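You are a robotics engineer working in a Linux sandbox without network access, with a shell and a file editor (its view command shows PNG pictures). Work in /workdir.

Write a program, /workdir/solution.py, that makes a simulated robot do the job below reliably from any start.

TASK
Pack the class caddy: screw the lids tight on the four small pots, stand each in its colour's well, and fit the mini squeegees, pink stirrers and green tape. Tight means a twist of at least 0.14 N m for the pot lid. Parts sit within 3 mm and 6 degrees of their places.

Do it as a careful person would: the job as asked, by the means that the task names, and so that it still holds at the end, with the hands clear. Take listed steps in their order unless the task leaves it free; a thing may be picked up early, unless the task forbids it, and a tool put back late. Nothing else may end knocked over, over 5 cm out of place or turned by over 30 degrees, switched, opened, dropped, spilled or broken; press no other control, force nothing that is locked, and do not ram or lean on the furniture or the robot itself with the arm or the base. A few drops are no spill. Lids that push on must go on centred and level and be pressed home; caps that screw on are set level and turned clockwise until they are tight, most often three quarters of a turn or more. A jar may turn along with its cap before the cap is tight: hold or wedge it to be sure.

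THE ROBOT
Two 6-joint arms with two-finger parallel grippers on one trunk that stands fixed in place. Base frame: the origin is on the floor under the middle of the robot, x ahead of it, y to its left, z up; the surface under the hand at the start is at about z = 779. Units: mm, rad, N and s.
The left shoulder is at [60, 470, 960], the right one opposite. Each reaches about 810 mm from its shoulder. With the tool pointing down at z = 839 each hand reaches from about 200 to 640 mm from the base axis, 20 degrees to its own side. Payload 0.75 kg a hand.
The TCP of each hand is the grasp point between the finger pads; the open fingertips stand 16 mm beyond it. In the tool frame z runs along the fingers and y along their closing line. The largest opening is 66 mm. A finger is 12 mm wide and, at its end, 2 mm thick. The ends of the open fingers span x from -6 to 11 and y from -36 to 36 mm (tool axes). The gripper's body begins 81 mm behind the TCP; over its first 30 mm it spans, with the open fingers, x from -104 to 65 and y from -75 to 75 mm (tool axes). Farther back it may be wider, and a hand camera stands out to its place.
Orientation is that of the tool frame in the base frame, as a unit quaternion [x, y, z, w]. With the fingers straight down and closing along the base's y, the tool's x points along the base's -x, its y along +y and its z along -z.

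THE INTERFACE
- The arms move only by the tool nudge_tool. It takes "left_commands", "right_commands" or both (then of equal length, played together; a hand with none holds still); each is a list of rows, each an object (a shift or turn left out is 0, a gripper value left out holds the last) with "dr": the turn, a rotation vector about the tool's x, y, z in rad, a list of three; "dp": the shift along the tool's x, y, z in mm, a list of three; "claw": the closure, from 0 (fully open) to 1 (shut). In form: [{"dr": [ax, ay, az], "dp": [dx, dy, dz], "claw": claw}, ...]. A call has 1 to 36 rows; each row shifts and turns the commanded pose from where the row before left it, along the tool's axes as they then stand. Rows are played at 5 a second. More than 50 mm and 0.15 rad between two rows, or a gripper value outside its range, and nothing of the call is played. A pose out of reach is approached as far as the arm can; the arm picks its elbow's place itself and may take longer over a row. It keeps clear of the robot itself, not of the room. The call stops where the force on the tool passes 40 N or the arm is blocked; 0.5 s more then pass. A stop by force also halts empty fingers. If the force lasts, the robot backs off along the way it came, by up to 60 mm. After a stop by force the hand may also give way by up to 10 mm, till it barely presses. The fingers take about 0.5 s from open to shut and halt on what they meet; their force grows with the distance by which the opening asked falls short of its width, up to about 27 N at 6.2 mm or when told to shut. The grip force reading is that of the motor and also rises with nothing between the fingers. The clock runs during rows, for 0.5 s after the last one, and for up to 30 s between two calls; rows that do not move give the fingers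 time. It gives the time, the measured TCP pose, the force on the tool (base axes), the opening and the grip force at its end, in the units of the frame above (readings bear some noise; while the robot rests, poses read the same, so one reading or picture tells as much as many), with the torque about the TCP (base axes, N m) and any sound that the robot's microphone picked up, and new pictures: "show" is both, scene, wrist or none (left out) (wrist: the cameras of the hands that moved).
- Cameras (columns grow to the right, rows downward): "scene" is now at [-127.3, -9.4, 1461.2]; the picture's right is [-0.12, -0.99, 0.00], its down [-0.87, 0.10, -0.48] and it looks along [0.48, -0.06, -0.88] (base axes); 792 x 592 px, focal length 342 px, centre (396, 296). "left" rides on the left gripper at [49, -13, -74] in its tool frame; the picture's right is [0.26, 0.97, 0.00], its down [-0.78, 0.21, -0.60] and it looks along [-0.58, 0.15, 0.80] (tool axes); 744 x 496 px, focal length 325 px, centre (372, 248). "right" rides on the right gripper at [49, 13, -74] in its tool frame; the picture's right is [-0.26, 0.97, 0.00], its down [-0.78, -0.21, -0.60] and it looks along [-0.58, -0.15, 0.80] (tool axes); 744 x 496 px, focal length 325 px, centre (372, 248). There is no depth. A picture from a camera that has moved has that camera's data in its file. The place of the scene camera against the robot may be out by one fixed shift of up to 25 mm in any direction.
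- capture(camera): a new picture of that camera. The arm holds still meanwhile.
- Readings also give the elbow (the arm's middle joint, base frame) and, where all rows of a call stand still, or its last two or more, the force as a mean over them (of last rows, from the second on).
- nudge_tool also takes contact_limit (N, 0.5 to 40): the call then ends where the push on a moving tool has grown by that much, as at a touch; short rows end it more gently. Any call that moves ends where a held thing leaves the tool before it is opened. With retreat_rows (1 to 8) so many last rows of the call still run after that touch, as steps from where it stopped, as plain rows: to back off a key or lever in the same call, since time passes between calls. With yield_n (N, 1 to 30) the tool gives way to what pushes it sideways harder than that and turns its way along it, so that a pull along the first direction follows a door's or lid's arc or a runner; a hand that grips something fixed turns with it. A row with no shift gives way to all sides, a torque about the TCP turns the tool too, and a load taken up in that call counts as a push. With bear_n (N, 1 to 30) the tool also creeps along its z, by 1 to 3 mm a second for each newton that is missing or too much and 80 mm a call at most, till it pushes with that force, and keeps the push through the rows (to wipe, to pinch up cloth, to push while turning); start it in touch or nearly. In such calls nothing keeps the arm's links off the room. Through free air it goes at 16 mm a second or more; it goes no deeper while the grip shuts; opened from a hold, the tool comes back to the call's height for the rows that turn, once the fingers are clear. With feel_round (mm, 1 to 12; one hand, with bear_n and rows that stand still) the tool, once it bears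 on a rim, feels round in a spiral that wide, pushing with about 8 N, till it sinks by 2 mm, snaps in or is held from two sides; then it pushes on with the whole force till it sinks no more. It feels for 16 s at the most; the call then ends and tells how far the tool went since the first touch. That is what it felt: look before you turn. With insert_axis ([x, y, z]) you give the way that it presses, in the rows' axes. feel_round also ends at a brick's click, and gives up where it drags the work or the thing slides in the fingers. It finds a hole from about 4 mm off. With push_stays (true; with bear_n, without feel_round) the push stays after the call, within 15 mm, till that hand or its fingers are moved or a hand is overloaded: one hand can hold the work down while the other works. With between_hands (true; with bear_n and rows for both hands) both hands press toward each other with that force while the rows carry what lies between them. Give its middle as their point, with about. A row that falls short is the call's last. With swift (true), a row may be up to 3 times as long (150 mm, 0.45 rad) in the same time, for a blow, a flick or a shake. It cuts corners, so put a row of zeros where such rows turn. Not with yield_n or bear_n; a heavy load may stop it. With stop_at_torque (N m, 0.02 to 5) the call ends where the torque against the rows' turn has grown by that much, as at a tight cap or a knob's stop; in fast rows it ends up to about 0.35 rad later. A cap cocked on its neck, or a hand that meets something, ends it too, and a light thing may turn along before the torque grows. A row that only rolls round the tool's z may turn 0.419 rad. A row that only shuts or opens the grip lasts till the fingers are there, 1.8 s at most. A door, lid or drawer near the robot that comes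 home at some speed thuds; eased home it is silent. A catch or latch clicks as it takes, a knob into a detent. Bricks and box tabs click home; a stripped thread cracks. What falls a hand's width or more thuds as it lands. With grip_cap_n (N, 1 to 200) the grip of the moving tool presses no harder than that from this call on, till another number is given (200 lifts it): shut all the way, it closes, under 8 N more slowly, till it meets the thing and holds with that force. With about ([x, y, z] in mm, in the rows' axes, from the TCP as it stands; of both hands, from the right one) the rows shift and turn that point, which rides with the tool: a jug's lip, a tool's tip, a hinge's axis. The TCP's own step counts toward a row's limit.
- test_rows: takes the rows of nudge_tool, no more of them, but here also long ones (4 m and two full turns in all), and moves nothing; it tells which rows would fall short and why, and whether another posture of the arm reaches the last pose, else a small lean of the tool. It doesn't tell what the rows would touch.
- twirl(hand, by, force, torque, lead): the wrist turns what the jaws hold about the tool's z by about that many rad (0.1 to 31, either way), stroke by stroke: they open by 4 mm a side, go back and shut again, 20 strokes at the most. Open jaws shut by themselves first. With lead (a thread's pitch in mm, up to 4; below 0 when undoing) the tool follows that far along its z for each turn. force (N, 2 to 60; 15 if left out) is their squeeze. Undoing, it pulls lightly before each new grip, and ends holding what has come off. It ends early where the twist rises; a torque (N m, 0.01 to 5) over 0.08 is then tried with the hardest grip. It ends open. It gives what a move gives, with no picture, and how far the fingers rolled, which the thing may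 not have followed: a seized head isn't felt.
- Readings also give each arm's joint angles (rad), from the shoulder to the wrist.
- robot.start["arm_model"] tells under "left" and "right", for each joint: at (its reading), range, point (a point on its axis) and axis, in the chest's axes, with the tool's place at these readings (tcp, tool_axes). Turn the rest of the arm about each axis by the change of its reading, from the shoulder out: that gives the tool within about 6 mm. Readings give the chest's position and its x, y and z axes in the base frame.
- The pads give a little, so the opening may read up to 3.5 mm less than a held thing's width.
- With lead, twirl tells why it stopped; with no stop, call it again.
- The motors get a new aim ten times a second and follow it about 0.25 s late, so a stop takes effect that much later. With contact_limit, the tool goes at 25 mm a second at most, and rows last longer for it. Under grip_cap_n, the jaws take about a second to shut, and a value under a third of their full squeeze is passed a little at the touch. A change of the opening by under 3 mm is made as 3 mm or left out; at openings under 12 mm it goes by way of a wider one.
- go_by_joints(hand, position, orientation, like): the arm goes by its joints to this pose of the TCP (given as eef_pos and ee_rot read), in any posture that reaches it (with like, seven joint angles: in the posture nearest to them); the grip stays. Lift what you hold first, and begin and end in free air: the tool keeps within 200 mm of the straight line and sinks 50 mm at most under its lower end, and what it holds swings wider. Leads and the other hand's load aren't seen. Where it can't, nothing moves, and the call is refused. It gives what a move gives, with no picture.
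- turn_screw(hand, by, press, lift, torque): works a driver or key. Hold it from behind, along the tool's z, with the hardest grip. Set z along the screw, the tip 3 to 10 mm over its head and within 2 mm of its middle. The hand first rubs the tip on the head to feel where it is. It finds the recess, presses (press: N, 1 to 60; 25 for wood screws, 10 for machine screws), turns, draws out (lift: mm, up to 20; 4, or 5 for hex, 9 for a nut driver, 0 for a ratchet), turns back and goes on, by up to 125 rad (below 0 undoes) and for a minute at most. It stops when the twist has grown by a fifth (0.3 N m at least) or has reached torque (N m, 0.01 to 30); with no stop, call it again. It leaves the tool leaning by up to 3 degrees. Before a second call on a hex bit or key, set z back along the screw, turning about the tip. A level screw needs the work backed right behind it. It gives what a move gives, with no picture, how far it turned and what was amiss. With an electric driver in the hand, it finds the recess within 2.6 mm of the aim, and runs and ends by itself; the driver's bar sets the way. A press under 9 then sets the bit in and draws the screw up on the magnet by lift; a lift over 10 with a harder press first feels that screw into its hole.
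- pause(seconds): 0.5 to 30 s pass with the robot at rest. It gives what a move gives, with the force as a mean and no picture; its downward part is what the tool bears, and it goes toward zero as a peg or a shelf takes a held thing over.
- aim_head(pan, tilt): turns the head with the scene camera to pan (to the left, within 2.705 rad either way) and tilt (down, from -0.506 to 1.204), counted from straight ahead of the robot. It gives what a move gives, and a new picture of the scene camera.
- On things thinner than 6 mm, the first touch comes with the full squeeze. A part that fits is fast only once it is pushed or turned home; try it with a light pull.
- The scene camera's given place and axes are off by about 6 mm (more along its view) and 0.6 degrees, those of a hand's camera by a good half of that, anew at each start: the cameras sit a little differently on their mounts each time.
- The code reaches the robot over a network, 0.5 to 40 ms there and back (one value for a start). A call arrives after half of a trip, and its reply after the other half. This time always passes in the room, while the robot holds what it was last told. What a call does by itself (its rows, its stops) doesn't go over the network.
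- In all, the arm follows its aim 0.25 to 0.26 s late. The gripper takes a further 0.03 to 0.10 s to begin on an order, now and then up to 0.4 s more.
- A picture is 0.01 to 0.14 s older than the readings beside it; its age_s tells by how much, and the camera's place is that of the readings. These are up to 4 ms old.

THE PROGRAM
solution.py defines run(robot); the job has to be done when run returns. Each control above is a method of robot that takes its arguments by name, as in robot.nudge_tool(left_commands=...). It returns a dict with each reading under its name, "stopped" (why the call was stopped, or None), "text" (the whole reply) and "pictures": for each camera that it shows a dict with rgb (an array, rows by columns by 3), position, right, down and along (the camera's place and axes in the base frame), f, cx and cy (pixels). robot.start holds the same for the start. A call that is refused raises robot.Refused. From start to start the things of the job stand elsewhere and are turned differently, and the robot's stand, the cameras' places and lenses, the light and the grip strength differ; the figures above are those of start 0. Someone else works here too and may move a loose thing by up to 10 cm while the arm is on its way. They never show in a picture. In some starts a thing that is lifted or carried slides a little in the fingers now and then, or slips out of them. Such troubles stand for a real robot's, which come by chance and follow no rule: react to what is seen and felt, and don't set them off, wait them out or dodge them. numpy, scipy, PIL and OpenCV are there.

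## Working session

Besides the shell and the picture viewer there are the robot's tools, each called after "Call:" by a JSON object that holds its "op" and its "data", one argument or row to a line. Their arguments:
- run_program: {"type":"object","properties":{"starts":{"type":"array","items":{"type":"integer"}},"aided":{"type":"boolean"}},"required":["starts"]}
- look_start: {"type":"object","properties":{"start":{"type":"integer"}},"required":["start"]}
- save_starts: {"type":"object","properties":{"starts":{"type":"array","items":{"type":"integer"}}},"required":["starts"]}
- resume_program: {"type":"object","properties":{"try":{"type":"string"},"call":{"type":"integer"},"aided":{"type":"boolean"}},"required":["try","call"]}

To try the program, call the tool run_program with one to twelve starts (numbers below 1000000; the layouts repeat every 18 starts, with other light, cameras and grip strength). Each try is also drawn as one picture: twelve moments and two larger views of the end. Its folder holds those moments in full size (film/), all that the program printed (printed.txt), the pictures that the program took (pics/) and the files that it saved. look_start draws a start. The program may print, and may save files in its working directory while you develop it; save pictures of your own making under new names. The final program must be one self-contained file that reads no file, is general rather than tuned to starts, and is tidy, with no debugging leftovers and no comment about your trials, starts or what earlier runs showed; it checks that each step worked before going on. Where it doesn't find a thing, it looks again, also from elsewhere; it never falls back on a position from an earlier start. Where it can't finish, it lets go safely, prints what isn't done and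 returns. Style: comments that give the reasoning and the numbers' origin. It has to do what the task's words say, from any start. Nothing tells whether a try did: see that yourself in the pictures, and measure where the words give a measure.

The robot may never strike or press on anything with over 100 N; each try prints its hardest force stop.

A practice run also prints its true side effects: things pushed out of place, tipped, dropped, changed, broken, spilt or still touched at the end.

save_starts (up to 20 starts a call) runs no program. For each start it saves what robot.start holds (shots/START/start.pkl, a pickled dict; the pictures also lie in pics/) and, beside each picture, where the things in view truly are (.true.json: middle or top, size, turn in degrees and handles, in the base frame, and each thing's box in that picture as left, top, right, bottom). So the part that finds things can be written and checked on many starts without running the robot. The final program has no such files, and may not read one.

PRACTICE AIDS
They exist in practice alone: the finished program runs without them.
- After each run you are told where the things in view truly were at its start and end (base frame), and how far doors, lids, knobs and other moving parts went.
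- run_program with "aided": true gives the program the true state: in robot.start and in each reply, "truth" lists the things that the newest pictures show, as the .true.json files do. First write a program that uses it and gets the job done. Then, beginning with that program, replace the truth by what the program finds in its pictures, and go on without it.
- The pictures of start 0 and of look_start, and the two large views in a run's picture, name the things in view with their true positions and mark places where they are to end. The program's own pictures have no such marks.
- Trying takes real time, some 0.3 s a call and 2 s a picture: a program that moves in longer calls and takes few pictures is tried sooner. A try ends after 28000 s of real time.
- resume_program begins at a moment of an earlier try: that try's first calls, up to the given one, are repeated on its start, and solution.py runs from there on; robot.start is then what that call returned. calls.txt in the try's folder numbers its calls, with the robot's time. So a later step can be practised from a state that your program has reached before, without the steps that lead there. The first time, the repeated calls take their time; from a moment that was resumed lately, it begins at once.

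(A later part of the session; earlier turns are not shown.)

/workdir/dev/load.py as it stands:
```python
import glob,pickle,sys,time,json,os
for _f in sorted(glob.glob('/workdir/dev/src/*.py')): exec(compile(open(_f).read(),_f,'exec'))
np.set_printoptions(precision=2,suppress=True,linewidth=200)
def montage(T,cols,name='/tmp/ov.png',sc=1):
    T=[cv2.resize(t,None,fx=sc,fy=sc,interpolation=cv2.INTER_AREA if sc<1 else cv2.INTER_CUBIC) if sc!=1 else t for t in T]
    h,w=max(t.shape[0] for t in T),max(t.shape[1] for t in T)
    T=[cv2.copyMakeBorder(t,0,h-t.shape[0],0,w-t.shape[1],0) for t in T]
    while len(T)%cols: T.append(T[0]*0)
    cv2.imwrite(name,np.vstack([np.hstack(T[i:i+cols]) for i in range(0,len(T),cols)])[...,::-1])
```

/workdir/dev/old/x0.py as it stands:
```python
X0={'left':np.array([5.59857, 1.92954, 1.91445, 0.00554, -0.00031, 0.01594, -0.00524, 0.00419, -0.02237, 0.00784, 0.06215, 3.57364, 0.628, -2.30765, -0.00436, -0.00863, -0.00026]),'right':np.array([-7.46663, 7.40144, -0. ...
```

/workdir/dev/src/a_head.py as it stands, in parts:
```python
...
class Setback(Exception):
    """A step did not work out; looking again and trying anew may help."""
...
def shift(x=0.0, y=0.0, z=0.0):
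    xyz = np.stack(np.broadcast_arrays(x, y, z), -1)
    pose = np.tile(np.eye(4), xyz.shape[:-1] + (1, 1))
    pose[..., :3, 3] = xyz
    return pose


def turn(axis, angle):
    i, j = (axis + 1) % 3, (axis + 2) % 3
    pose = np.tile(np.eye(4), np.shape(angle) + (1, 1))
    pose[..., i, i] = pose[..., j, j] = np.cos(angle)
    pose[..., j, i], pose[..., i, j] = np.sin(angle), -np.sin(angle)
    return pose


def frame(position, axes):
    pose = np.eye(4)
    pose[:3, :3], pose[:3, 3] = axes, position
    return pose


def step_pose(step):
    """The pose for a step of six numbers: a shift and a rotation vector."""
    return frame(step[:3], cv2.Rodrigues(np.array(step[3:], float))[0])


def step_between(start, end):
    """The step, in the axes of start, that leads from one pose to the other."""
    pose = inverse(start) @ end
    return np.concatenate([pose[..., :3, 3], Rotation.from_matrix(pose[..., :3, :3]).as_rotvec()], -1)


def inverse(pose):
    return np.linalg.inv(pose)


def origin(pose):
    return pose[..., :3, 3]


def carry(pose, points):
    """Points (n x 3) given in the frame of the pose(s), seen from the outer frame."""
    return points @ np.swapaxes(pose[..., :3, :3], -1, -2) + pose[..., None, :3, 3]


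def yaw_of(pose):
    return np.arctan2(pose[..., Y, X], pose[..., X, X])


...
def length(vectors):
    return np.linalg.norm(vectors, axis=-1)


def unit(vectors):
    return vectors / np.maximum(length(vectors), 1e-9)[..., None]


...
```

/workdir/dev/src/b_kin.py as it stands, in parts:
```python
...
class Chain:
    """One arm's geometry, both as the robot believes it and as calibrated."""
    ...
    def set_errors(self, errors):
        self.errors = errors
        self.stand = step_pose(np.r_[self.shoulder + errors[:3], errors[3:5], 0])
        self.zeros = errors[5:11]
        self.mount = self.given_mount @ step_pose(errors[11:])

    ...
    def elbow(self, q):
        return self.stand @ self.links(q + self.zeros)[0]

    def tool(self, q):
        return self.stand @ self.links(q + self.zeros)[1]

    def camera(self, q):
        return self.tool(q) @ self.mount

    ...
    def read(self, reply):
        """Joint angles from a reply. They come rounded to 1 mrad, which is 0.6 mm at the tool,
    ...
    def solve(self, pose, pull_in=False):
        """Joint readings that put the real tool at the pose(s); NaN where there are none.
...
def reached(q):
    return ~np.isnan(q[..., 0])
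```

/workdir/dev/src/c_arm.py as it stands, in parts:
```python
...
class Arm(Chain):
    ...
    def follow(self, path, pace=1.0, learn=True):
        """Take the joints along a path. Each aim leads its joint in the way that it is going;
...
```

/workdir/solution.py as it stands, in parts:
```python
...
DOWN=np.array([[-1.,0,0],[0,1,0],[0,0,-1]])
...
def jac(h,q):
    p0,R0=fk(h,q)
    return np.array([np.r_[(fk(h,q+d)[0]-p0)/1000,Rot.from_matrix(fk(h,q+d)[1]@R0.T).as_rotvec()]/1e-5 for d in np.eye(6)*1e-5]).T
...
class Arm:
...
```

View /tmp/ov.png

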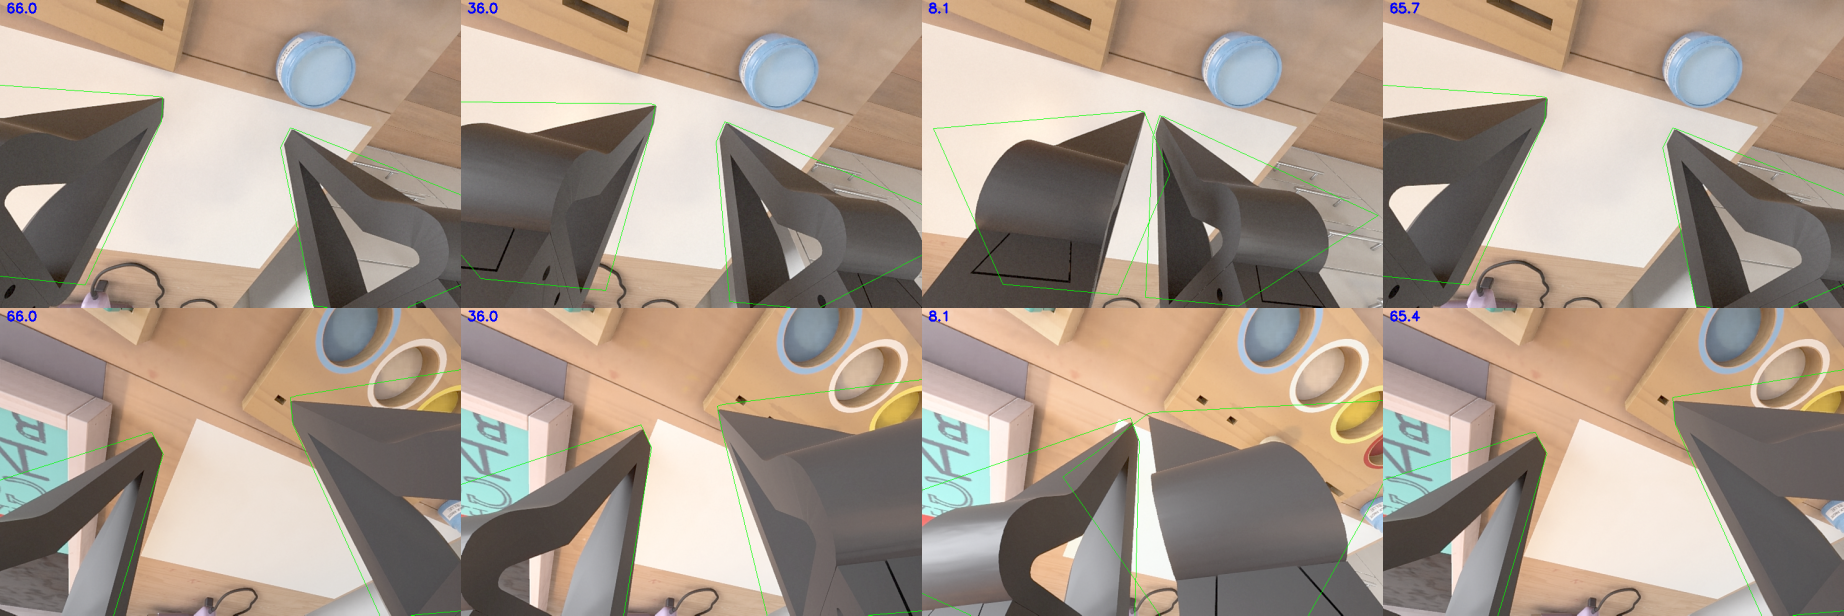

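```bash
cd /workdir/dev/src
cat > d_shapes.py <<'E'


# ---------------------------------------------------------------------------------------------
# The things, as measured in close pictures
# ---------------------------------------------------------------------------------------------

TABLE = 779.0
COLOURS = ("red", "yellow", "white", "blue")

# The caddy's frame lies in the middle of its top, x from the red well to the blue, y to the back.
CADDY_SIZE = np.array([250.0, 125.0, 22.0])
WELLS = {colour: (x, -28.0) for colour, x in zip(COLOURS, (-90.0, -30.0, 30.0, 90.0))}
RING_RADIUS = 28.0  # outer edge of the painted ring round a well
SLOTS = {"squeegee": [(-95.0, 38.0), (-45.0, 38.0)], "stirrer": [(68.0, 38.0), (103.0, 38.0)]}
SLOT_SIZE = {"squeegee": (37.0, 5.7), "stirrer": (8.7, 4.7)}
PEG, PEG_RADIUS, PEG_HEIGHT = (15.0, 38.0), 12.0, 20.0
HOLE_DEPTH = 18.0

# The drying block's frame is in the middle of its top too, x from the squeegees to the stirrers.
BLOCK_SIZE = np.array([104.0, 90.0, 29.0])
BLOCK_SLOTS = {"squeegee": [(-24.0, -25.0), (-24.0, 25.0)], "stirrer": [(33.0, -25.0), (33.0, 25.0)]}
BLOCK_DEPTH = 24.0


def circle(radius, z, count=48):
    angles = np.linspace(0, 2 * np.pi, count, endpoint=False)
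    return np.stack([radius * np.cos(angles), radius * np.sin(angles), np.full(count, z)], 1)


def drum(radius, low, high):
    return np.vstack([circle(radius, low), circle(radius, high)])


def slab(thickness, *levels):
    """A flat convex part from its (width, height) at several levels."""
    return np.array([[x * width / 2, y * thickness / 2, z] for width, z in levels
                     for x in (-1, 1) for y in (-1, 1)])


class Box:
    """An obstacle: a box whose upright edges may be rounded, up to a cylinder."""

    def __init__(self, pose, low, high, rounded=False):
        self.into = inverse(pose @ shift(*np.add(low, high) / 2))
        self.half = np.subtract(high, low) / 2
        self.radius = min(self.half[:2]) if rounded else 0.0

    def distance(self, points):
        beyond = np.abs(points @ self.into[:3, :3].T + self.into[:3, 3]) - self.half
        x, y, z = beyond[..., X] + self.radius, beyond[..., Y] + self.radius, beyond[..., Z]
        side = np.hypot(np.maximum(x, 0), np.maximum(y, 0)) + np.minimum(np.maximum(x, y), 0) - self.radius
        return np.hypot(np.maximum(side, 0), np.maximum(z, 0)) + np.minimum(np.maximum(side, z), 0)


class Shape:
    """A thing's form as convex parts, given upright from its foot. Its own frame is at the
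    height where it is gripped, and x is the way across which it is gripped."""

    def __init__(self, parts, grip_height, is_round):
        self.parts = [part - [0, 0, grip_height] for part in parts]
        self.points = np.vstack(self.parts)
        self.grip_height, self.is_round = grip_height, is_round
        self.width = 2 * self.points[:, X].max()
        self.radius = length(self.points).max()

    def boxes(self, pose):
        return [Box(pose, part.min(0), part.max(0), self.is_round) for part in self.parts]

    def foot(self, pose):
        """Height of the lowest point."""
        return carry(pose, self.points)[..., Z].min(-1)

    def resting(self, attitude, level=TABLE):
        """The attitude (a turn), set down on a surface."""
        return shift(z=level - self.foot(attitude)) @ attitude


LID = Shape([drum(23, 0, 12)], 6, True)
OPEN_POT = Shape([drum(22, 0, 26), drum(20.5, 26, 36)], 17, True)
SHUT_POT = Shape([drum(22, 0, 26), drum(23, 27, 39)], 33, True)
TAPE = Shape([drum(20.5, 0, 15)], 7.5, True)
SQUEEGEE = Shape([slab(4.5, (35.5, 0), (35.5, 38)), slab(9, (36, 38), (36, 52))], 45, False)
STIRRER = Shape([slab(4, (6.5, 0), (8, 1), (8, 53)),
                 slab(4, (8, 52), (16, 60), (16, 77), (14, 81), (9, 84), (3, 85))], 69, False)
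E
cat > e_view.py <<'E'


# ---------------------------------------------------------------------------------------------
# Pictures
# ---------------------------------------------------------------------------------------------

def finger_wedges(width):
    """Hulls of the two fingers as their camera sees them, in the tool frame."""
    sections = [((-3, 10), 2.5, 16.5), ((-13, 31), 24, -55)]  # span in x, thickness, z
    return [np.array([[x, side * (width / 2 + y), z] for span, thickness, z in sections
                      for x in span for y in (0, thickness)]) for side in (-1, 1)]


class View:
    """A picture with the pose of its camera, and a mask of what is hidden in it."""

    def __init__(self, picture, camera):
        self.rgb = picture["rgb"]
        self.colour = cv2.GaussianBlur(self.rgb.astype(np.float32), (0, 0), 0.6)
        self.focal = picture["f"]
        self.centre = np.array([picture["cx"], picture["cy"]]) - 0.5  # pixels count from their middles
        self.hidden = np.zeros(self.rgb.shape[:2], np.uint8)
        self.camera = camera

    def project(self, points, pose=np.eye(4)):
        seen = carry(inverse(self.camera) @ pose, points)
        return seen[..., :2] / np.maximum(seen[..., 2:], 1.0) * self.focal + self.centre

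    def at_height(self, pixels, z):
        rays = np.insert((pixels - self.centre) / self.focal, 2, 1.0, -1) @ self.camera[:3, :3].T
        return origin(self.camera) + rays * (z - self.camera[Z, 3]) / np.minimum(rays[..., 2:], -1e-3)

    def hull(self, points, pose=np.eye(4)):
        return cv2.convexHull(np.clip(self.project(points, pose), -4000, 4000).round().astype(np.int32))

    def hide(self, points, pose, margin=3):
        hull = self.hull(points, pose)
        cv2.fillConvexPoly(self.hidden, hull, 1)
        cv2.polylines(self.hidden, [hull], True, 1, 2 * margin)

    def shows(self, pixels):
        rows, columns = self.hidden.shape
        inside = np.all((pixels > 3) & (pixels < [columns - 4, rows - 4]), -1)
        return inside & (sample(self.hidden, pixels, cv2.INTER_NEAREST) == 0)


def hand_view(arm, picture):
    view = View(picture, arm.camera(arm.q))
    for wedge in finger_wedges(arm.width):
        view.hide(wedge, arm.pose)
    view.hidden[int(0.8 * len(view.hidden)):] = 1  # the fingers' roots fill the lowest fifth
    return view


def sample(image, pixels, method=cv2.INTER_LINEAR):
    grid = pixels.astype(np.float32).reshape(-1, pixels.shape[-2], 2)
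    values = cv2.remap(image, grid, None, method, borderMode=cv2.BORDER_REPLICATE)
    return values.reshape(pixels.shape[:-1] + image.shape[2:])


def strongest_step(view, pixels, normals, span, contrast):
    """Search across an outline for the edge: where it is, to a part of a pixel, and how strong.
    contrast rates the colour steps (inside less outside) along each line of search."""
    offsets = np.arange(-span - 1, span + 1.01, 0.5)
    profile = sample(view.colour, pixels[:, None] + offsets[:, None] * normals[:, None])
    score = contrast(profile[:, :-2] - profile[:, 2:])
    best, each = np.argmax(score[:, 1:-1], 1) + 1, np.arange(len(pixels))
    before, peak, after = score[each, best - 1], score[each, best], score[each, best + 1]
    offset = offsets[best + 1] + 0.25 * (before - after) / np.minimum(before - 2 * peak + after, -1e-6)
    is_peak = (peak >= before) & (peak >= after)
    return pixels + np.where(is_peak, offset, 0)[:, None] * normals, np.where(is_peak, peak, 0)


class Fit:
    """A model's pose, fitted to edges in a view. find_edges(pose, span) gives the model's points
    in view, the edges found for them, the normals there and the weights (0: no edge). spread says
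    how far the pose may differ from the guess, as a step in the guess's axes."""

    def __init__(self, view, guess, spread, find_edges, spans, start=None):
        pose = guess if start is None else start
        prior = np.diag(1 / np.square(spread))
        self.support, self.count, self.information = 0.0, 0, np.zeros((6, 6))
        nudges = np.array([step_pose(step) for step in 1e-4 * np.eye(6)])
        for span in spans:
            points, edges, normals, weights = find_edges(pose, span)
            if np.count_nonzero(weights) < 8:
                self.support, self.count = 0.0, 0
                break
            for _ in range(4):
                misfit = np.sum((view.project(points, pose) - edges) * normals, -1)
                slope = (np.sum((view.project(points, pose @ nudges) - edges) * normals, -1) - misfit).T / 1e-4
                # Cauchy weights shed edges that belong to something else.
                trust = weights / (1 + (misfit / (0.25 * span)) ** 2) / max(0.25 * span, 1.0) ** 2
                self.information = slope.T @ (trust[:, None] * slope)
                pull = slope.T @ (trust * misfit) + prior @ step_between(guess, pose)
                pose = pose @ step_pose(-np.linalg.solve(self.information + prior, pull))
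            self.count = np.count_nonzero((weights > 0) & (np.abs(misfit) < 1.0))
            self.support = self.count / len(points)
        self.pose = pose


# ---------------------------------------------------------------------------------------------
# Seeing the caddy
# ---------------------------------------------------------------------------------------------

# The way that red, green and blue change from the wood to each painted ring, and to a dark slot.
RING_STEPS = unit(np.array([[-0.15, -0.9, -0.3], [0.3, 0.55, 0.1], [0.3, 0.6, 1.1], [-0.3, 0.3, 1.1]]))
SLOT_STEP = unit(np.array([-1.0, -1.0, -0.8]))


def caddy_marks():
    """Points along the edges on the caddy's top, with outward normals and colour steps.
    The top's own outline is wood against wood, so it has no step (zero)."""
    marks = []
    for (x, y), step in zip(WELLS.values(), RING_STEPS):
        marks += [(RING_RADIUS * normal + [x, y, 0], normal, step) for normal in circle(1, 0)]
    oblongs = [(centre, SLOT_SIZE[kind], SLOT_STEP) for kind in SLOTS for centre in SLOTS[kind]]
    for centre, size, step in oblongs + [((0, 0), CADDY_SIZE, np.zeros(3))]:
        for along, side in itertools.product((X, Y), (-1, 1)):
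            normal, half = side * np.eye(3)[1 - along], size[along] / 2 - 1.2  # keep off the corners
            middle = np.r_[centre, 0] + normal * size[1 - along] / 2
            marks += [(middle + offset * np.eye(3)[along], normal, step)
                      for offset in np.linspace(-half, half, int(2 * np.sqrt(size[along])))]
    return [np.array(column) for column in zip(*marks)]


MARKS, MARK_NORMALS, MARK_STEPS = caddy_marks()
PAINTED = MARK_STEPS.any(1)


def best_caddy_pose(view, poses):
    """Of many poses, the one at which the rings and slots stand out most from the wood."""
    tone = cv2.GaussianBlur(np.log(view.colour + 12), (0, 0), 1.2)
    scores = []
    for batch in np.array_split(poses, len(poses) // 500 + 1):
        inner, outer = (view.project((MARKS + side * 2.2 * MARK_NORMALS)[PAINTED], batch) for side in (-1, 1))
        steps = np.sum((sample(tone, inner) - sample(tone, outer)) * MARK_STEPS[PAINTED], -1)
        scores.append(np.sum(np.clip(steps, -0.4, 0.4) * view.shows(inner), -1))
    return poses[np.argmax(np.concatenate(scores))]


def fit_caddy(view, guess, spread, start=None, spans=(8, 6, 4, 3, 2, 2), weights=np.ones(len(MARKS))):
    def find_edges(pose, span):
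        pixels = view.project(MARKS, pose)
        along = unit(view.project(MARKS + 0.1 * np.cross(MARK_NORMALS, [0, 0, 1]), pose) - pixels)
        normals = np.stack([along[:, 1], -along[:, 0]], 1)
        use = view.shows(pixels) & (PAINTED | (span <= 3))  # the outline is easily confused from afar
        if not use.any():
            return MARKS[use], pixels[use], normals[use], weights[use]
        edges, strength = strongest_step(
            view, pixels[use], normals[use], span,
            lambda steps: np.where(PAINTED[use, None], np.sum(steps * MARK_STEPS[use, None], -1), length(steps)))
        return MARKS[use], edges, normals[use], weights[use] * (strength > 6)  # 6 is above the grain

    return Fit(view, guess, np.array(spread, float), find_edges, spans, start)
E
cat > /tmp/t2.py <<'E'
exec(open('/workdir/dev/load.py').read())
st=pickle.load(open('shots/0/start.pkl','rb'))
C={h:Chain(h,st) for h in('left','right')}
log=pickle.load(open('runs/004_start0/log.pkl','rb'))
cad=shift(438,44,801)@turn(Z,np.radians(-97))
T=[]
for i,r in enumerate(log):
    h=r['hand']
    if not h or h not in r['pictures'] or i%5: continue
    a=C[h];a.q=a.read(r);a.width=r[h+'_width'];a.pose=a.tool(a.q)
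    v=hand_view(a,r['pictures'][h]);t=time.time()
    g=np.radians(np.arange(-9,9.1,.6))
    P=np.array([v.camera@turn(Z,rz)@turn(X,g[:,None])@turn(Y,g)@inverse(v.camera)@shift(z=dz)@cad for rz in np.radians([-5,-2.5,0,2.5,5]) for dz in(-12,0,12)]).reshape(-1,4,4)
    p=best_caddy_pose(v,P);f=fit_caddy(v,cad,[25,25,25,.12,.12,.12],p)
    print(i,h,round(time.time()-t,2),f.count,round(f.support,2),step_between(p,f.pose),step_between(cad,f.pose))
    im=v.rgb.copy()
    for x in v.project(MARKS,f.pose): cv2.circle(im,tuple(np.round(x).astype(int).tolist()),1,(0,255,0),-1)
    T.append(im)
montage(T,4,sc=.6)
E
cd /workdir; python3 /tmp/t2.py
```

```text
5 left 0.33 234 0.97 [-0.87  1.14 -1.07 -0.   -0.01  0.02] [ 4.32  0.11 -1.59 -0.01 -0.01 -0.05]
10 left 0.31 330 0.99 [-1.1   0.62 -0.92 -0.   -0.02  0.01] [ 9.3  -0.79 -3.11 -0.01 -0.02 -0.04]
15 left 0.31 316 0.98 [-0.13  1.15 -1.36  0.   -0.02  0.01] [ 3.08  2.8  -0.9   0.   -0.01 -0.04]
20 left 0.34 292 0.98 [ 0.56  0.71 -1.3  -0.01  0.   -0.02] [ 6.35 -0.56 -2.81 -0.02 -0.02 -0.04]
25 left 0.33 278 0.86 [ 1.32 -1.53 -2.04 -0.02  0.    0.  ] [ 2.96 -3.17 -0.06  0.01 -0.01 -0.04]
30 left 0.35 358 0.98 [ 0.96  1.67 -0.92 -0.01  0.01 -0.02] [ 3.49 -0.51 -2.67 -0.02  0.01 -0.03]
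35 right 0.32 254 0.97 [-0.41  0.25 -0.52 -0.02  0.07  0.03] [ 5.64 -9.99  2.53 -0.09  0.04  0.02]
40 right 0.31 299 0.95 [-2.41  0.18  0.19  0.01  0.06  0.08] [16.49  2.91 -2.12 -0.07  0.01 -0.03]
45 right 0.31 214 0.96 [-1.66  1.16 -5.16 -0.07  0.08  0.04] [ 7.23  5.4   3.1  -0.06  0.02 -0.01]
50 right 0.34 366 0.93 [ 6.31 -3.22  4.37 -0.05  0.01  0.02] [ 4.73  1.36  8.78 -0.07  0.04 -0.01]
55 right 0.33 210 0.96 [ 1.51  0.75 -0.28 -0.02  0.05  0.04] [ 2.97  0.25 10.4  -0.05  0.05 -0.  ]
60 right 0.32 311 0.95 [ 2.06  1.08  0.96 -0.02  0.04  0.03] [-3.78 -1.35 19.5  -0.05  0.07  0.01]
```

```bash
cd /workdir; cat > /tmp/t3.py <<'E'
exec(open('/workdir/dev/load.py').read())
exec(open('/workdir/dev/old/x0.py').read())
st=pickle.load(open('shots/0/start.pkl','rb'))
C={h:Chain(h,st) for h in('left','right')}
for h,c in C.items():
    x=X0[h].copy();x[5:11]*=c.signs;R=c.given_mount[:3,:3];x[11:14]=R.T@(x[11:14]+[49,13*(-1 if h=='left' else 1),-74]-origin(c.given_mount));x[14:17]=R.T@x[14:17];c.set_errors(x)
log=pickle.load(open('runs/006_start0/log.pkl','rb'))
B=[((-30,-75,-110),(40,75,-81)),((-104,-23,-140),(-30,23,-96)),((35,-35,-115),(66,35,-66)),((-35,-35,-200),(35,35,-110))]
T=[]
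for i in (97,99,101,103,105):
    r=log[i];a=C['left'];a.q=a.read(r);v=View(r['pictures']['left'],a.camera(a.q));b=C['right'];P=b.tool(b.read(r))
    im=(255*(v.rgb/255.)**0.55).astype(np.uint8)
    for (lo,hi),col in zip(B,[(0,255,0),(255,0,0),(0,0,255),(255,255,0)]):
        cv2.polylines(im,[v.hull(np.array(list(itertools.product(*zip(lo,hi))),float),P)],True,col,1)
    for w in finger_wedges(r['right_width']): cv2.polylines(im,[v.hull(w,P)],True,(0,255,255),1)
    T.append(im[:380,100:700])
montage(T,3)
E
python3 /tmp/t3.py
```

```text
(no output)
```

View /tmp/ov.png

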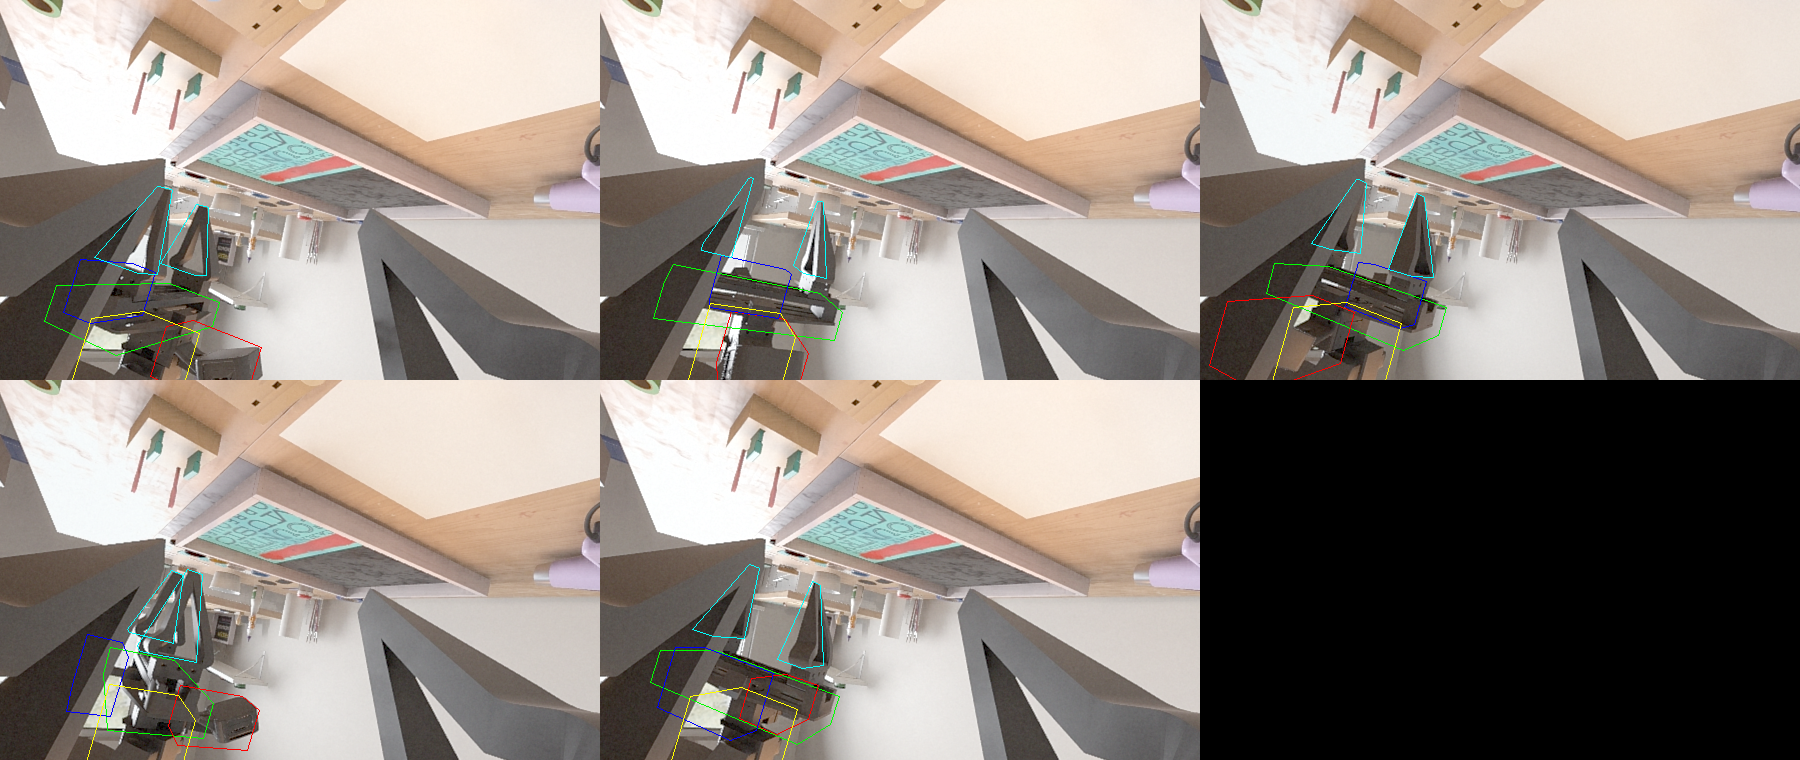

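```bash
cd /workdir; df -h . | tail -1; du -sh runs; ls runs/014_start0 runs/014_start0/pics | head -30; head -12 runs/014_start0/calls.txt | cut -c1-200; ls pics | head
```

```text
/dev/vda        252G  2.0G   80G   3% /
450M	runs
runs/014_start0:
calls.txt
film
film.png
log.pkl
pics
printed.txt
solution.py

runs/014_start0/pics:
000_left.json
000_left.png
000_right.json
000_right.png
000_scene.json
000_scene.png
011_right.json
011_right.png
012_right.json
012_right.png
018_right.json
018_right.png
022_left.json
022_left.png
037_left.json
037_left.png
053_left.json
053_left.png
069_left.json
069_left.png
1 3.0 s nudge_tool
2 4.8 s nudge_tool
3 5.9 s nudge_tool
4 7.1 s nudge_tool
5 8.0 s nudge_tool
6 9.0 s nudge_tool
7 10.7 s nudge_tool
8 11.7 s nudge_tool
9 12.8 s nudge_tool
10 15.4 s nudge_tool
11 18.0 s nudge_tool
12 18.9 s nudge_tool
```

```bash
cd /workdir/dev/src
cat > g_world.py <<'E'


# ---------------------------------------------------------------------------------------------
# What stands where, and ways through it
# ---------------------------------------------------------------------------------------------

# The hand behind the fingers, in the tool frame (the task's figures, split up as the pictures
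# show it): the fingers' rail, the cameras on either side of it, the motor and the wrist.
HAND_BOXES = [((-30, -75, -111), (42, 75, -81)), ((-104, -23, -138), (-30, 23, -94)),
              ((36, -35, -115), (66, 35, -74)), ((-35, -35, -215), (35, 35, -111))]
FINGERTIP = 16.0
FURNITURE = [Box(np.eye(4), (-500, -1500, 0), (1500, 1500, TABLE)),
             Box(np.eye(4), (-500, -1500, 0), (165, 1500, 836))]  # the robot's own platform
PARKED = np.array([0.2, -0.15, 1.7, 0.0, 1.6, 0.0])  # high and aside, out of the head camera's sight
PASSING_GAP = 18.0  # a fast arm strays by about a centimetre


def balls_filling(low, high, radius, margin):
    """Balls (x, y, z, radius) on a grid that fill a box."""
    low, high = np.asarray(low, float), np.asarray(high, float)
    radius = min(radius, np.min(high - low) / 2)
    axes = [np.linspace(a + radius, b - radius, int((b - a - 2 * radius) / (1.6 * radius) + 1.9))
            for a, b in zip(low, high)]
    return np.array([[*centre, radius + margin] for centre in itertools.product(*axes)])


BODY_BALLS = np.vstack([balls_filling(low, high, 35, 6) for low, high in HAND_BOXES])


def hand_balls(width):
    """The hand as balls. The fingers are wedges; their margin grows toward the wrist."""
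    balls = [BODY_BALLS]
    for back, side in itertools.product((1.5, 6, 12, 20, 30, 42, 56, 72), (-1, 1)):
        half = 1 + 0.16 * back
        count = 4 if back < 25 else 3
        balls.append([[x, side * (width / 2 + half), FINGERTIP - back, half + 0.07 * back]
                      for x in np.linspace(-6 - 0.1 * back + half, 10.5 + 0.29 * back - half, count)])
    return np.vstack(balls)


def gaps(poses, balls, boxes):
    """The least gap between the balls and each box (last axis), at each pose of the balls' frame."""
    centres = carry(poses, balls[:, :3])
    return np.stack([np.min(box.distance(centres) - balls[:, 3], -1) for box in boxes], -1)


class Thing:
    def __init__(self, kind, shape, colour=None):
        self.kind, self.shape, self.colour = kind, shape, colour
        self.name = f"{colour} {kind}" if colour else kind
        self.pose = None  # None: not found
        self.grasp = None  # while it is held, its pose in the tool frame
        self.seat = None  # once it is packed, its pose in the caddy's frame


class World:
    def __init__(self, arms):
        self.arms = arms
        self.caddy = self.block = None
        self.pots = [Thing("pot", OPEN_POT, colour) for colour in COLOURS]
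        self.lids = [Thing("lid", LID) for _ in COLOURS]
        self.squeegees = [Thing("squeegee", SQUEEGEE) for _ in SLOTS["squeegee"]]
        self.stirrers = [Thing("stirrer", STIRRER) for _ in SLOTS["stirrer"]]
        self.tape = Thing("tape", TAPE)

    @property
    def things(self):
        return self.pots + self.lids + self.squeegees + self.stirrers + [self.tape]

    def standing(self, but=()):
        """The things that are known to be on the table or in a holder."""
        return [thing for thing in self.things if thing.pose is not None and thing.grasp is None and thing not in but]

    def set_caddy(self, pose):
        self.caddy = flat(pose, TABLE + CADDY_SIZE[Z])
        for thing in self.things:
            if thing.seat is not None:
                thing.pose = self.caddy @ thing.seat

    def holders(self):
        boxes = [Box(pose, size * [-0.5, -0.5, -1], size * [0.5, 0.5, 0])
                 for pose, size in ((self.caddy, CADDY_SIZE), (self.block, BLOCK_SIZE)) if pose is not None]
        return boxes + [Box(self.caddy @ shift(*PEG), (-PEG_RADIUS, -PEG_RADIUS, 0),
                            (PEG_RADIUS, PEG_RADIUS, PEG_HEIGHT), rounded=True)]

    def obstacles(self, but=()):
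        return FURNITURE + self.holders() + [box for thing in self.standing(but) for box in thing.shape.boxes(thing.pose)]

    def other(self, arm):
        return self.arms[arm is self.arms[0]]

    @staticmethod
    def arm_boxes(arm, q):
        tool, finger = arm.tool(q), arm.width / 2
        return ([Box(tool, low, high) for low, high in HAND_BOXES]
                + [Box(tool, (-14, -finger - 26, -81), (34, finger + 26, -25)),
                   Box(tool, (-10, -finger - 15, -25), (22, finger + 15, FINGERTIP)),
                   Box(arm.elbow(q), (-40, -40, -40), (40, 40, FOREARM + 40), rounded=True)])

    def travel(self, arm, goal, extra=()):
        """Take an arm to these joint angles by the lowest way that passes everything. Going
        straight in joint space keeps it within its ranges; low, a thing that slips out falls least."""
        balls, other = hand_balls(arm.width), self.other(arm)
        if arm.load:
            for part in arm.load.shape.parts:
                filling = balls_filling(part.min(0), part.max(0), 12, 1)
                balls = np.vstack([balls, np.c_[carry(arm.load.grasp, filling[:, :3]), filling[:, 3]]])
        boxes = self.obstacles() + self.arm_boxes(other, other.q) + list(extra)
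        ends = arm.tool(np.array([arm.q, goal]))
        heights = origin(ends)[:, Z]
        ways = [np.array([arm.q, goal])]
        for rise in (0, 15, 30, 50, 75, 105, 140, 180):
            raised = arm.solve(shift(z=heights.max() + rise - heights) @ ends, pull_in=True)
            ways += [np.array([arm.q, *raised, goal])] if reached(raised).all() else []
        best, best_lack = None, np.inf
        for way in ways:
            path = np.vstack([np.linspace(a, b, int(np.abs(b - a).max() / 0.025) + 2) for a, b in zip(way, way[1:])])
            poses = arm.tool(path)
            gap = gaps(poses, balls, boxes)
            run = np.r_[0, np.cumsum(length(np.diff(origin(poses), axis=0)))][:, None]
            # Near its ends the way may be as close to something as the ends themselves are.
            needed = np.minimum(np.minimum(gap[0] + 0.3 * run, gap[-1] + 0.3 * (run[-1] - run)) - 2, PASSING_GAP)
            lack = np.max(needed - gap)
            if lack < best_lack and np.all(gap > np.minimum(needed, 4)):
                best, best_lack = way, lack
            if best_lack <= 0:
                break
        if best is None:
            raise Setback(f"the {arm.side} arm has no free way")
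        # The arm trails its aim and would cut the corners, so each leg is a move of its own.
        for q in best[1:]:
            if np.abs(q - arm.q).max() > 0.01:
                arm.follow([q], pace=0.7 if arm.load else 1.0)

    def park(self, arm):
        goal = PARKED * [-np.sign(arm.shoulder[Y]), 1, 1, 1, 1, 1]
        if np.abs(arm.q - goal).max() > 0.1:
            self.travel(arm, goal)


def flat(pose, z):
    """A pose laid level at a given height."""
    return shift(*origin(pose)[:2], z) @ turn(Z, yaw_of(pose))
E
cat > h_calib.py <<'E'


# ---------------------------------------------------------------------------------------------
# Calibration
# ---------------------------------------------------------------------------------------------

class Calibration:
    """The arms' readings are out by up to 25 mm and 8 degrees, but in the same way all through a
    job. Each hand looks at the caddy from several postures, and the errors of both arms are
    fitted together with the caddy's place, so that all these looks agree."""

    LOOKS = 8  # six numbers each, for an arm's 17 unknowns
    CADDY_SPREAD = np.array([15, 15, 0.04])  # the head camera's doubt in x, y and yaw
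    LOOK_FLOOR = np.array([0.25, 0.25, 0.25, 0.002, 0.002, 0.0015])  # no look is trusted beyond this
    HEADROOM = Box(np.eye(4), (0, -1500, 0), (1500, 1500, TABLE + 115))  # stirrers stand 90 mm high

    def __init__(self, world):
        self.world, self.first_caddy = world, world.caddy
        self.looks = {arm: [] for arm in world.arms}
        self.unknowns = np.zeros(2 * len(ERROR_SPREAD) + 3)  # each in units of its spread
        self.covariance = np.eye(len(self.unknowns))
        self.random = np.random.default_rng(0)

    def adopt(self, unknowns):
        for arm, errors in zip(self.world.arms, unknowns[:-3].reshape(2, -1)):
            arm.set_errors(errors * ERROR_SPREAD)
        x, y, yaw = unknowns[-3:] * self.CADDY_SPREAD
        self.world.caddy = self.first_caddy @ shift(x, y) @ turn(Z, yaw)

    def expected(self, arm, q):
        return inverse(arm.camera(q)) @ self.world.caddy

    def slopes(self, arm, q):
        """How the caddy, as seen from these postures, changes with each unknown."""
        before, columns = self.expected(arm, q), []
        for change in 1e-3 * np.eye(len(self.unknowns)):
            self.adopt(self.unknowns + change)
            columns.append(step_between(before, self.expected(arm, q)) / 1e-3)
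        self.adopt(self.unknowns)
        return np.stack(columns, -1)

    def misfits(self, unknowns):
        self.adopt(unknowns)
        rows = [unknowns]
        for arm, looks in self.looks.items():
            if looks:
                q, seen, weights = map(np.array, zip(*looks))
                rows.append((weights @ step_between(seen, self.expected(arm, q))[..., None]).ravel())
        return np.concatenate(rows)

    def postures(self, arm):
        """Postures from which the rings show above the fingers, well clear of everything."""
        count = 1500
        draw = lambda low, high: self.random.uniform(low, high, count)
        target = carry(self.world.caddy, np.stack([draw(-50, 50), draw(-30, 0), np.zeros(count)], 1))
        heading = np.arctan2(*(target - arm.shoulder)[:, [Y, X]].T) + draw(-1.2, 1.2)
        tool = turn(Z, heading) @ turn(Y, -draw(-0.3, 0.9)) @ DOWN @ turn(Z, draw(-2.8, 2.8))
        sight = unit(np.array([0, -0.4, 1])) * draw(190, 290)[:, None]  # the picture's upper middle
        tool[:, :3, 3] = target - carry(tool @ arm.mount, sight[:, None])[:, 0]
        q = arm.solve(tool)
        other = self.world.other(arm)
        boxes = [self.HEADROOM] + self.world.arm_boxes(other, other.q)
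        clear = gaps(tool, hand_balls(OPEN), boxes).min(-1) > 10
        return q[reached(q) & clear & (np.abs(q[:, SWIVEL]) < 1.4) & (q[:, WRIST] > 0.4)]

    def look(self, arm):
        view = hand_view(arm, arm.robot.capture(camera=arm.side)["pictures"][arm.side])
        slope = self.slopes(arm, arm.q)
        doubt = slope @ self.covariance @ slope.T + np.diag(np.square(4 * self.LOOK_FLOOR))
        steps = self.random.multivariate_normal(np.zeros(6), 2 * doubt, 15000)
        tries = shift(*steps[:, :3].T) @ turn(X, steps[:, 3]) @ turn(Y, steps[:, 4]) @ turn(Z, steps[:, 5])
        start = best_caddy_pose(view, self.world.caddy @ tries)
        fit = fit_caddy(view, self.world.caddy, [40, 40, 40, 0.2, 0.2, 0.2], start)
        if fit.support < 0.6 or fit.count < 100:
            return False
        doubt = np.linalg.inv(fit.information) + np.diag(np.square(self.LOOK_FLOOR))
        self.looks[arm].append((arm.q, inverse(view.camera) @ fit.pose, np.linalg.inv(np.linalg.cholesky(doubt))))
        solution = least_squares(self.misfits, self.unknowns, loss="soft_l1", f_scale=2, max_nfev=12)
        self.unknowns, self.covariance = solution.x, np.linalg.inv(solution.jac.T @ solution.jac)
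        self.adopt(self.unknowns)
        return True

    def run(self):
        for arm in self.world.arms:
            postures = self.postures(arm)
            for _ in range(2 * self.LOOKS):
                if len(self.looks[arm]) == self.LOOKS or not len(postures):
                    break
                # The next posture is the one with most to tell, for the way that it takes.
                slopes = self.slopes(arm, postures) / self.LOOK_FLOOR[:, None]
                gain = np.linalg.slogdet(np.eye(6) + slopes @ self.covariance @ np.swapaxes(slopes, 1, 2))[1]
                best = np.argmax(gain - 0.3 * np.abs(postures - arm.q).max(1))
                self.world.travel(arm, postures[best], [self.HEADROOM])
                postures = np.delete(postures, best, 0)
                self.look(arm)
            self.world.park(arm)
            if len(self.looks[arm]) < self.LOOKS - 2:
                raise Setback(f"the {arm.side} hand could not make out the caddy")
        if np.sqrt(np.mean(np.square(self.misfits(self.unknowns)))) > 3:
            raise Setback("the looks at the caddy disagree; it may have been moved")
E
cd /workdir; cat > dev/wrap.py <<'E'


# ===== development only =====
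import pickle, time as _time, traceback
np.set_printoptions(precision=2, suppress=True, linewidth=200)
class Spy:
    def __init__(s,robot):
        s._r=robot; s.log=[]; s.start=robot.start; s.Refused=robot.Refused; s.world=None; s.notes=[]; s.last=robot.start
        s._add('start',{},robot.start)
    def _add(s,name,args,r):
        d={k:v for k,v in r.items() if k not in('pictures','text')}
        d['pictures']={c:{**{k:v for k,v in p.items() if k!='rgb'},'jpg':cv2.imencode('.png',p['rgb'],[cv2.IMWRITE_PNG_COMPRESSION,1])[1]} for c,p in r.get('pictures',{}).items()}
        d['more']=[l for l in r.get('text','').split('\n') if not l.startswith(('left_','right_','chest','head pan','time:','left joints','right joints'))]
        d['name']=name; d['args']={k:(len(v) if k.endswith('commands') else v) for k,v in args.items()}
        w=s.world
        if w is not None:
            d['arms']={a.side:dict(q=a.q.copy(),aim_q=a.aim_q.copy(),errors=a.errors.copy(),width=a.width,lead=a.lead.copy()) for a in w.arms}
            if d['pictures']: d['world']=dict(caddy=w.caddy,block=w.block,things=[(t.kind,t.colour,t.shape is SHUT_POT,t.pose,t.grasp,t.seat) for t in w.things])
        d['stack']=[f.name for f in traceback.extract_stack()[:-2] if f.name not in('<module>','call')][-7:]
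        s.log.append(d)
        if 'time' in r: s.last=r
        if r.get('stopped'): print('   !! call',len(s.log)-1,r['stopped'][:150])
        for l in d['more']:
            if 'thud' in l or 'crack' in l or 'sound' in l or 'click' in l: print('   !! call',len(s.log)-1,l[:150])
    def __getattr__(s,name):
        def call(**k):
            r=getattr(s._r,name)(**k); s._add(name,k,r); return r
        return call
SPY=None
_winit=World.__init__
def _w(self,arms): _winit(self,arms); SPY.world=self
World.__init__=_w
def truth(name,r=None): return [t for t in (r or SPY.last).get('truth',[]) if name in t['name']]
def say(*a): print('[%d %.0f]'%(len(SPY.log)-1,SPY.last['time']),*a)
_run=globals().get('run')
def run(robot):
    global SPY
    SPY=Spy(robot); t=_time.process_time()
    try: (globals().get('main') or _run)(SPY)
    finally:
        pickle.dump(SPY.log,open('log.pkl','wb')); say('end; cpu %.0f'%(_time.process_time()-t),'pictures',sum(len(d['pictures']) for d in SPY.log))
E
cat > dev/mk.sh <<'E'
cd /workdir; cat dev/src/*.py dev/wrap.py "$@" > solution.py; python3 -c "import solution"
E
mkdir -p dev/exp; cat > dev/exp/collect.py <<'E'
def main(robot):
    arms=[Arm(robot,s) for s in('left','right')];w=World(arms)
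    c=truth('caddy')[0];w.set_caddy(shift(*c['centre'])@turn(Z,np.radians(c['yaw']))@shift(6,-5)@turn(Z,0.02))
    for a in arms: w.park(a)
    r=robot.aim_head(pan=0.0,tilt=0.95);T=r['truth']
    cal=Calibration(w);cal.run()
    m=cal.misfits(cal.unknowns)[37:].reshape(-1,6)
    say('rms',np.sqrt((m**2).mean(0)),'looks',[len(v) for v in cal.looks.values()],'caddy',step_between(shift(c['centre'][0],c['centre'][1],801)@turn(Z,np.radians(c['yaw'])),w.caddy)*[1,1,1,57,57,57])
    for a in arms: print(a.side,a.errors*np.r_[1,1,1,[57.3]*8,1,1,1,[57.3]*3])
    rng=np.random.default_rng(int(abs(c['centre'][0]*7+c['centre'][1])))
    for a in arms:
        for t in T:
            if 'centre' not in t or any(k in t['name'] for k in('caddy','block','sheet')): continue
            p=np.array(t['centre'],float)
            if (p[1]>0)!=(a.side=='left'): continue
            flatpart='squee' in t['name'] or 'stirr' in t['name']
            p[2]=t['foot_top_z'][1]-(7 if 'stirr' not in t['name'] else 16)
            hd=np.radians(t['yaw']+90) if flatpart else np.arctan2(p[1]-a.shoulder[1],p[0]-60)
            for lean in np.radians([0,15,30,45,60])+(0.5*rng.integers(2) if flatpart else 0):
                fl=rng.integers(2) if flatpart else 0
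                P=shift(*p)@turn(Z,hd)@turn(Y,-lean)@DOWN@turn(Z,np.pi*fl+(0 if flatpart or lean>0 else rng.uniform(-2,2)))@shift(-1,0,-60)
                q=a.solve(P)
                if reached(q) and gaps(P,hand_balls(66),[Box(np.eye(4),(0,-999,0),(999,999,872 if flatpart else 820))]).min()>0 or (reached(q) and not flatpart and lean==0 and p[2]+44>822):
                    w.travel(a,q,[Box(np.eye(4),(0,-999,0),(999,999,872))]);robot.capture(camera=a.side);SPY.log[-1]['target']=t;break
        w.travel(a,PARKED*[-np.sign(a.shoulder[Y]),1,1,1,1,1],[Box(np.eye(4),(0,-999,0),(999,999,872))])
E
sh dev/mk.sh dev/exp/collect.py
```

```text
(no output)
```

```bash
cd /workdir; ls dev/src dev/exp; wc -l solution.py; tail -5 solution.py; ls runs
```

```text
dev/exp:
collect.py

dev/src:
a_head.py
b_kin.py
c_arm.py
d_shapes.py
e_view.py
g_world.py
h_calib.py
843 solution.py
                P=shift(*p)@turn(Z,hd)@turn(Y,-lean)@DOWN@turn(Z,np.pi*fl+(0 if flatpart or lean>0 else rng.uniform(-2,2)))@shift(-1,0,-60)
                q=a.solve(P)
                if reached(q) and gaps(P,hand_balls(66),[Box(np.eye(4),(0,-999,0),(999,999,872 if flatpart else 820))]).min()>0 or (reached(q) and not flatpart and lean==0 and p[2]+44>822):
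                    w.travel(a,q,[Box(np.eye(4),(0,-999,0),(999,999,872))]);robot.capture(camera=a.side);SPY.log[-1]['target']=t;break
        w.travel(a,PARKED*[-np.sign(a.shoulder[Y]),1,1,1,1,1],[Box(np.eye(4),(0,-999,0),(999,999,872))])
002_start1
003_start0
004_start0
005_start0
006_start0
007_start0
008_start0
009_start0
010_start0
011_start0
012_start0
013_start0
014_start0
```

Call:
{"op": "run_program", "data": {
  "starts": [0],
  "aided": true
}}

```text
start 0: the program crashed; ended at 193 s after 101 calls; force stops 0; side effects: none; picture: runs/016_start0/film.png
truly, at the start (base frame, mm): class caddy middle [438.0, 44.0, 800.0], turned -97.0 degrees; red paste pot middle [280.0, 167.0, 797.0], turned 171.0 degrees; yellow paste pot middle [415.0, 285.0, 797.0], turned -96.0 degrees; white paste pot middle [312.0, 288.0, 797.0], turned -155.0 degrees; blue paste pot middle [489.0, 253.0, 797.0], turned -1.0 degrees; mini squeegee middle [400.0, -193.0, 810.0], turned -100.0 degrees; paddle stirrer middle [390.0, -249.0, 826.0], turned -100.0 degrees; mini squeegee middle [449.0, -202.0, 810.0], turned -100.0 degrees; paddle stirrer middle [439.0, -258.0, 826.0], turned -100.0 degrees; green tape roll middle [266.0, -225.0, 786.0], turned -122.0 degrees; pot lid middle [281.0, 90.0, 785.0], turned -164.0 degrees; pot lid middle [219.0, -5.0, 785.0], turned -126.0 degrees; pot lid middle [235.0, 234.0, 785.0], turned 173.0 degrees; pot lid middle [279.0, -95.0, 785.0], turned -61.0 degrees; drying block middle [421.0, -221.0, 793.0], turned -100.0 degrees; backing sheet middle [672.0, 110.0, 779.0], its own corners [[522.0, 340.0, 779.0], [522.0, -120.0, 779.0], [822.0, -120.0, 779.0], [822.0, 340.0, 779.0]], 100% lying open
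truly, at the end (base frame, mm): class caddy middle [438.0, 44.0, 800.0], turned -97.0 degrees; red paste pot middle [280.0, 167.0, 797.0], turned 171.0 degrees; yellow paste pot middle [415.0, 285.0, 797.0], turned -96.0 degrees; white paste pot middle [312.0, 288.0, 797.0], turned -155.0 degrees; blue paste pot middle [489.0, 253.0, 797.0], turned -1.0 degrees; mini squeegee middle [400.0, -193.0, 810.0], turned -100.0 degrees; paddle stirrer middle [390.0, -249.0, 826.0], turned -100.0 degrees; mini squeegee middle [449.0, -202.0, 810.0], turned -100.0 degrees; paddle stirrer middle [439.0, -258.0, 826.0], turned -100.0 degrees; green tape roll middle [266.0, -225.0, 786.0], turned -122.0 degrees; pot lid middle [281.0, 90.0, 785.0], turned -164.0 degrees; pot lid middle [219.0, -5.0, 785.0], turned -126.0 degrees; pot lid middle [235.0, 234.0, 785.0], turned 173.0 degrees; pot lid middle [279.0, -95.0, 785.0], turned -61.0 degrees; drying block middle [421.0, -221.0, 793.0], turned -100.0 degrees; backing sheet middle [672.0, 110.0, 779.0], its own corners [[522.0, 340.0, 779.0], [522.0, -120.0, 779.0], [822.0, -120.0, 779.0], [822.0, 340.0, 779.0]], 100% lying open
[61 134] rms [0.98 0.58 0.82 0.29 0.26 0.56] looks [8, 8] caddy [ 1.39 -0.39  0.    0.    0.    0.63]
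left [-0.06 -3.14  0.01  0.18 -0.16 -0.29 -0.01  0.14  1.29  0.44 -3.6   0.62 -0.32 -3.47 -0.56  0.05 -0.01]
right [-1.39  1.97 -1.45 -0.24 -0.58  1.75  0.35  0.06 -5.28 -0.61  2.83  4.11 -0.41  3.29 -0.15 -0.01 -0.02]
[101 193] end; cpu 12 pictures 33
Traceback (most recent call last):
  File "solution.py", line 816, in run
    try: (globals().get('main') or _run)(SPY)
         ~~~~~~~~~~~~~~~~~~~~~~~~~~~~~~~^^^^^
  File "solution.py", line 835, in main
    p[2]=t['foot_top_z'][1]-(7 if 'stirr' not in t['name'] else 16)
         ~^^^^^^^^^^^^^^
KeyError: 'foot_top_z'
```

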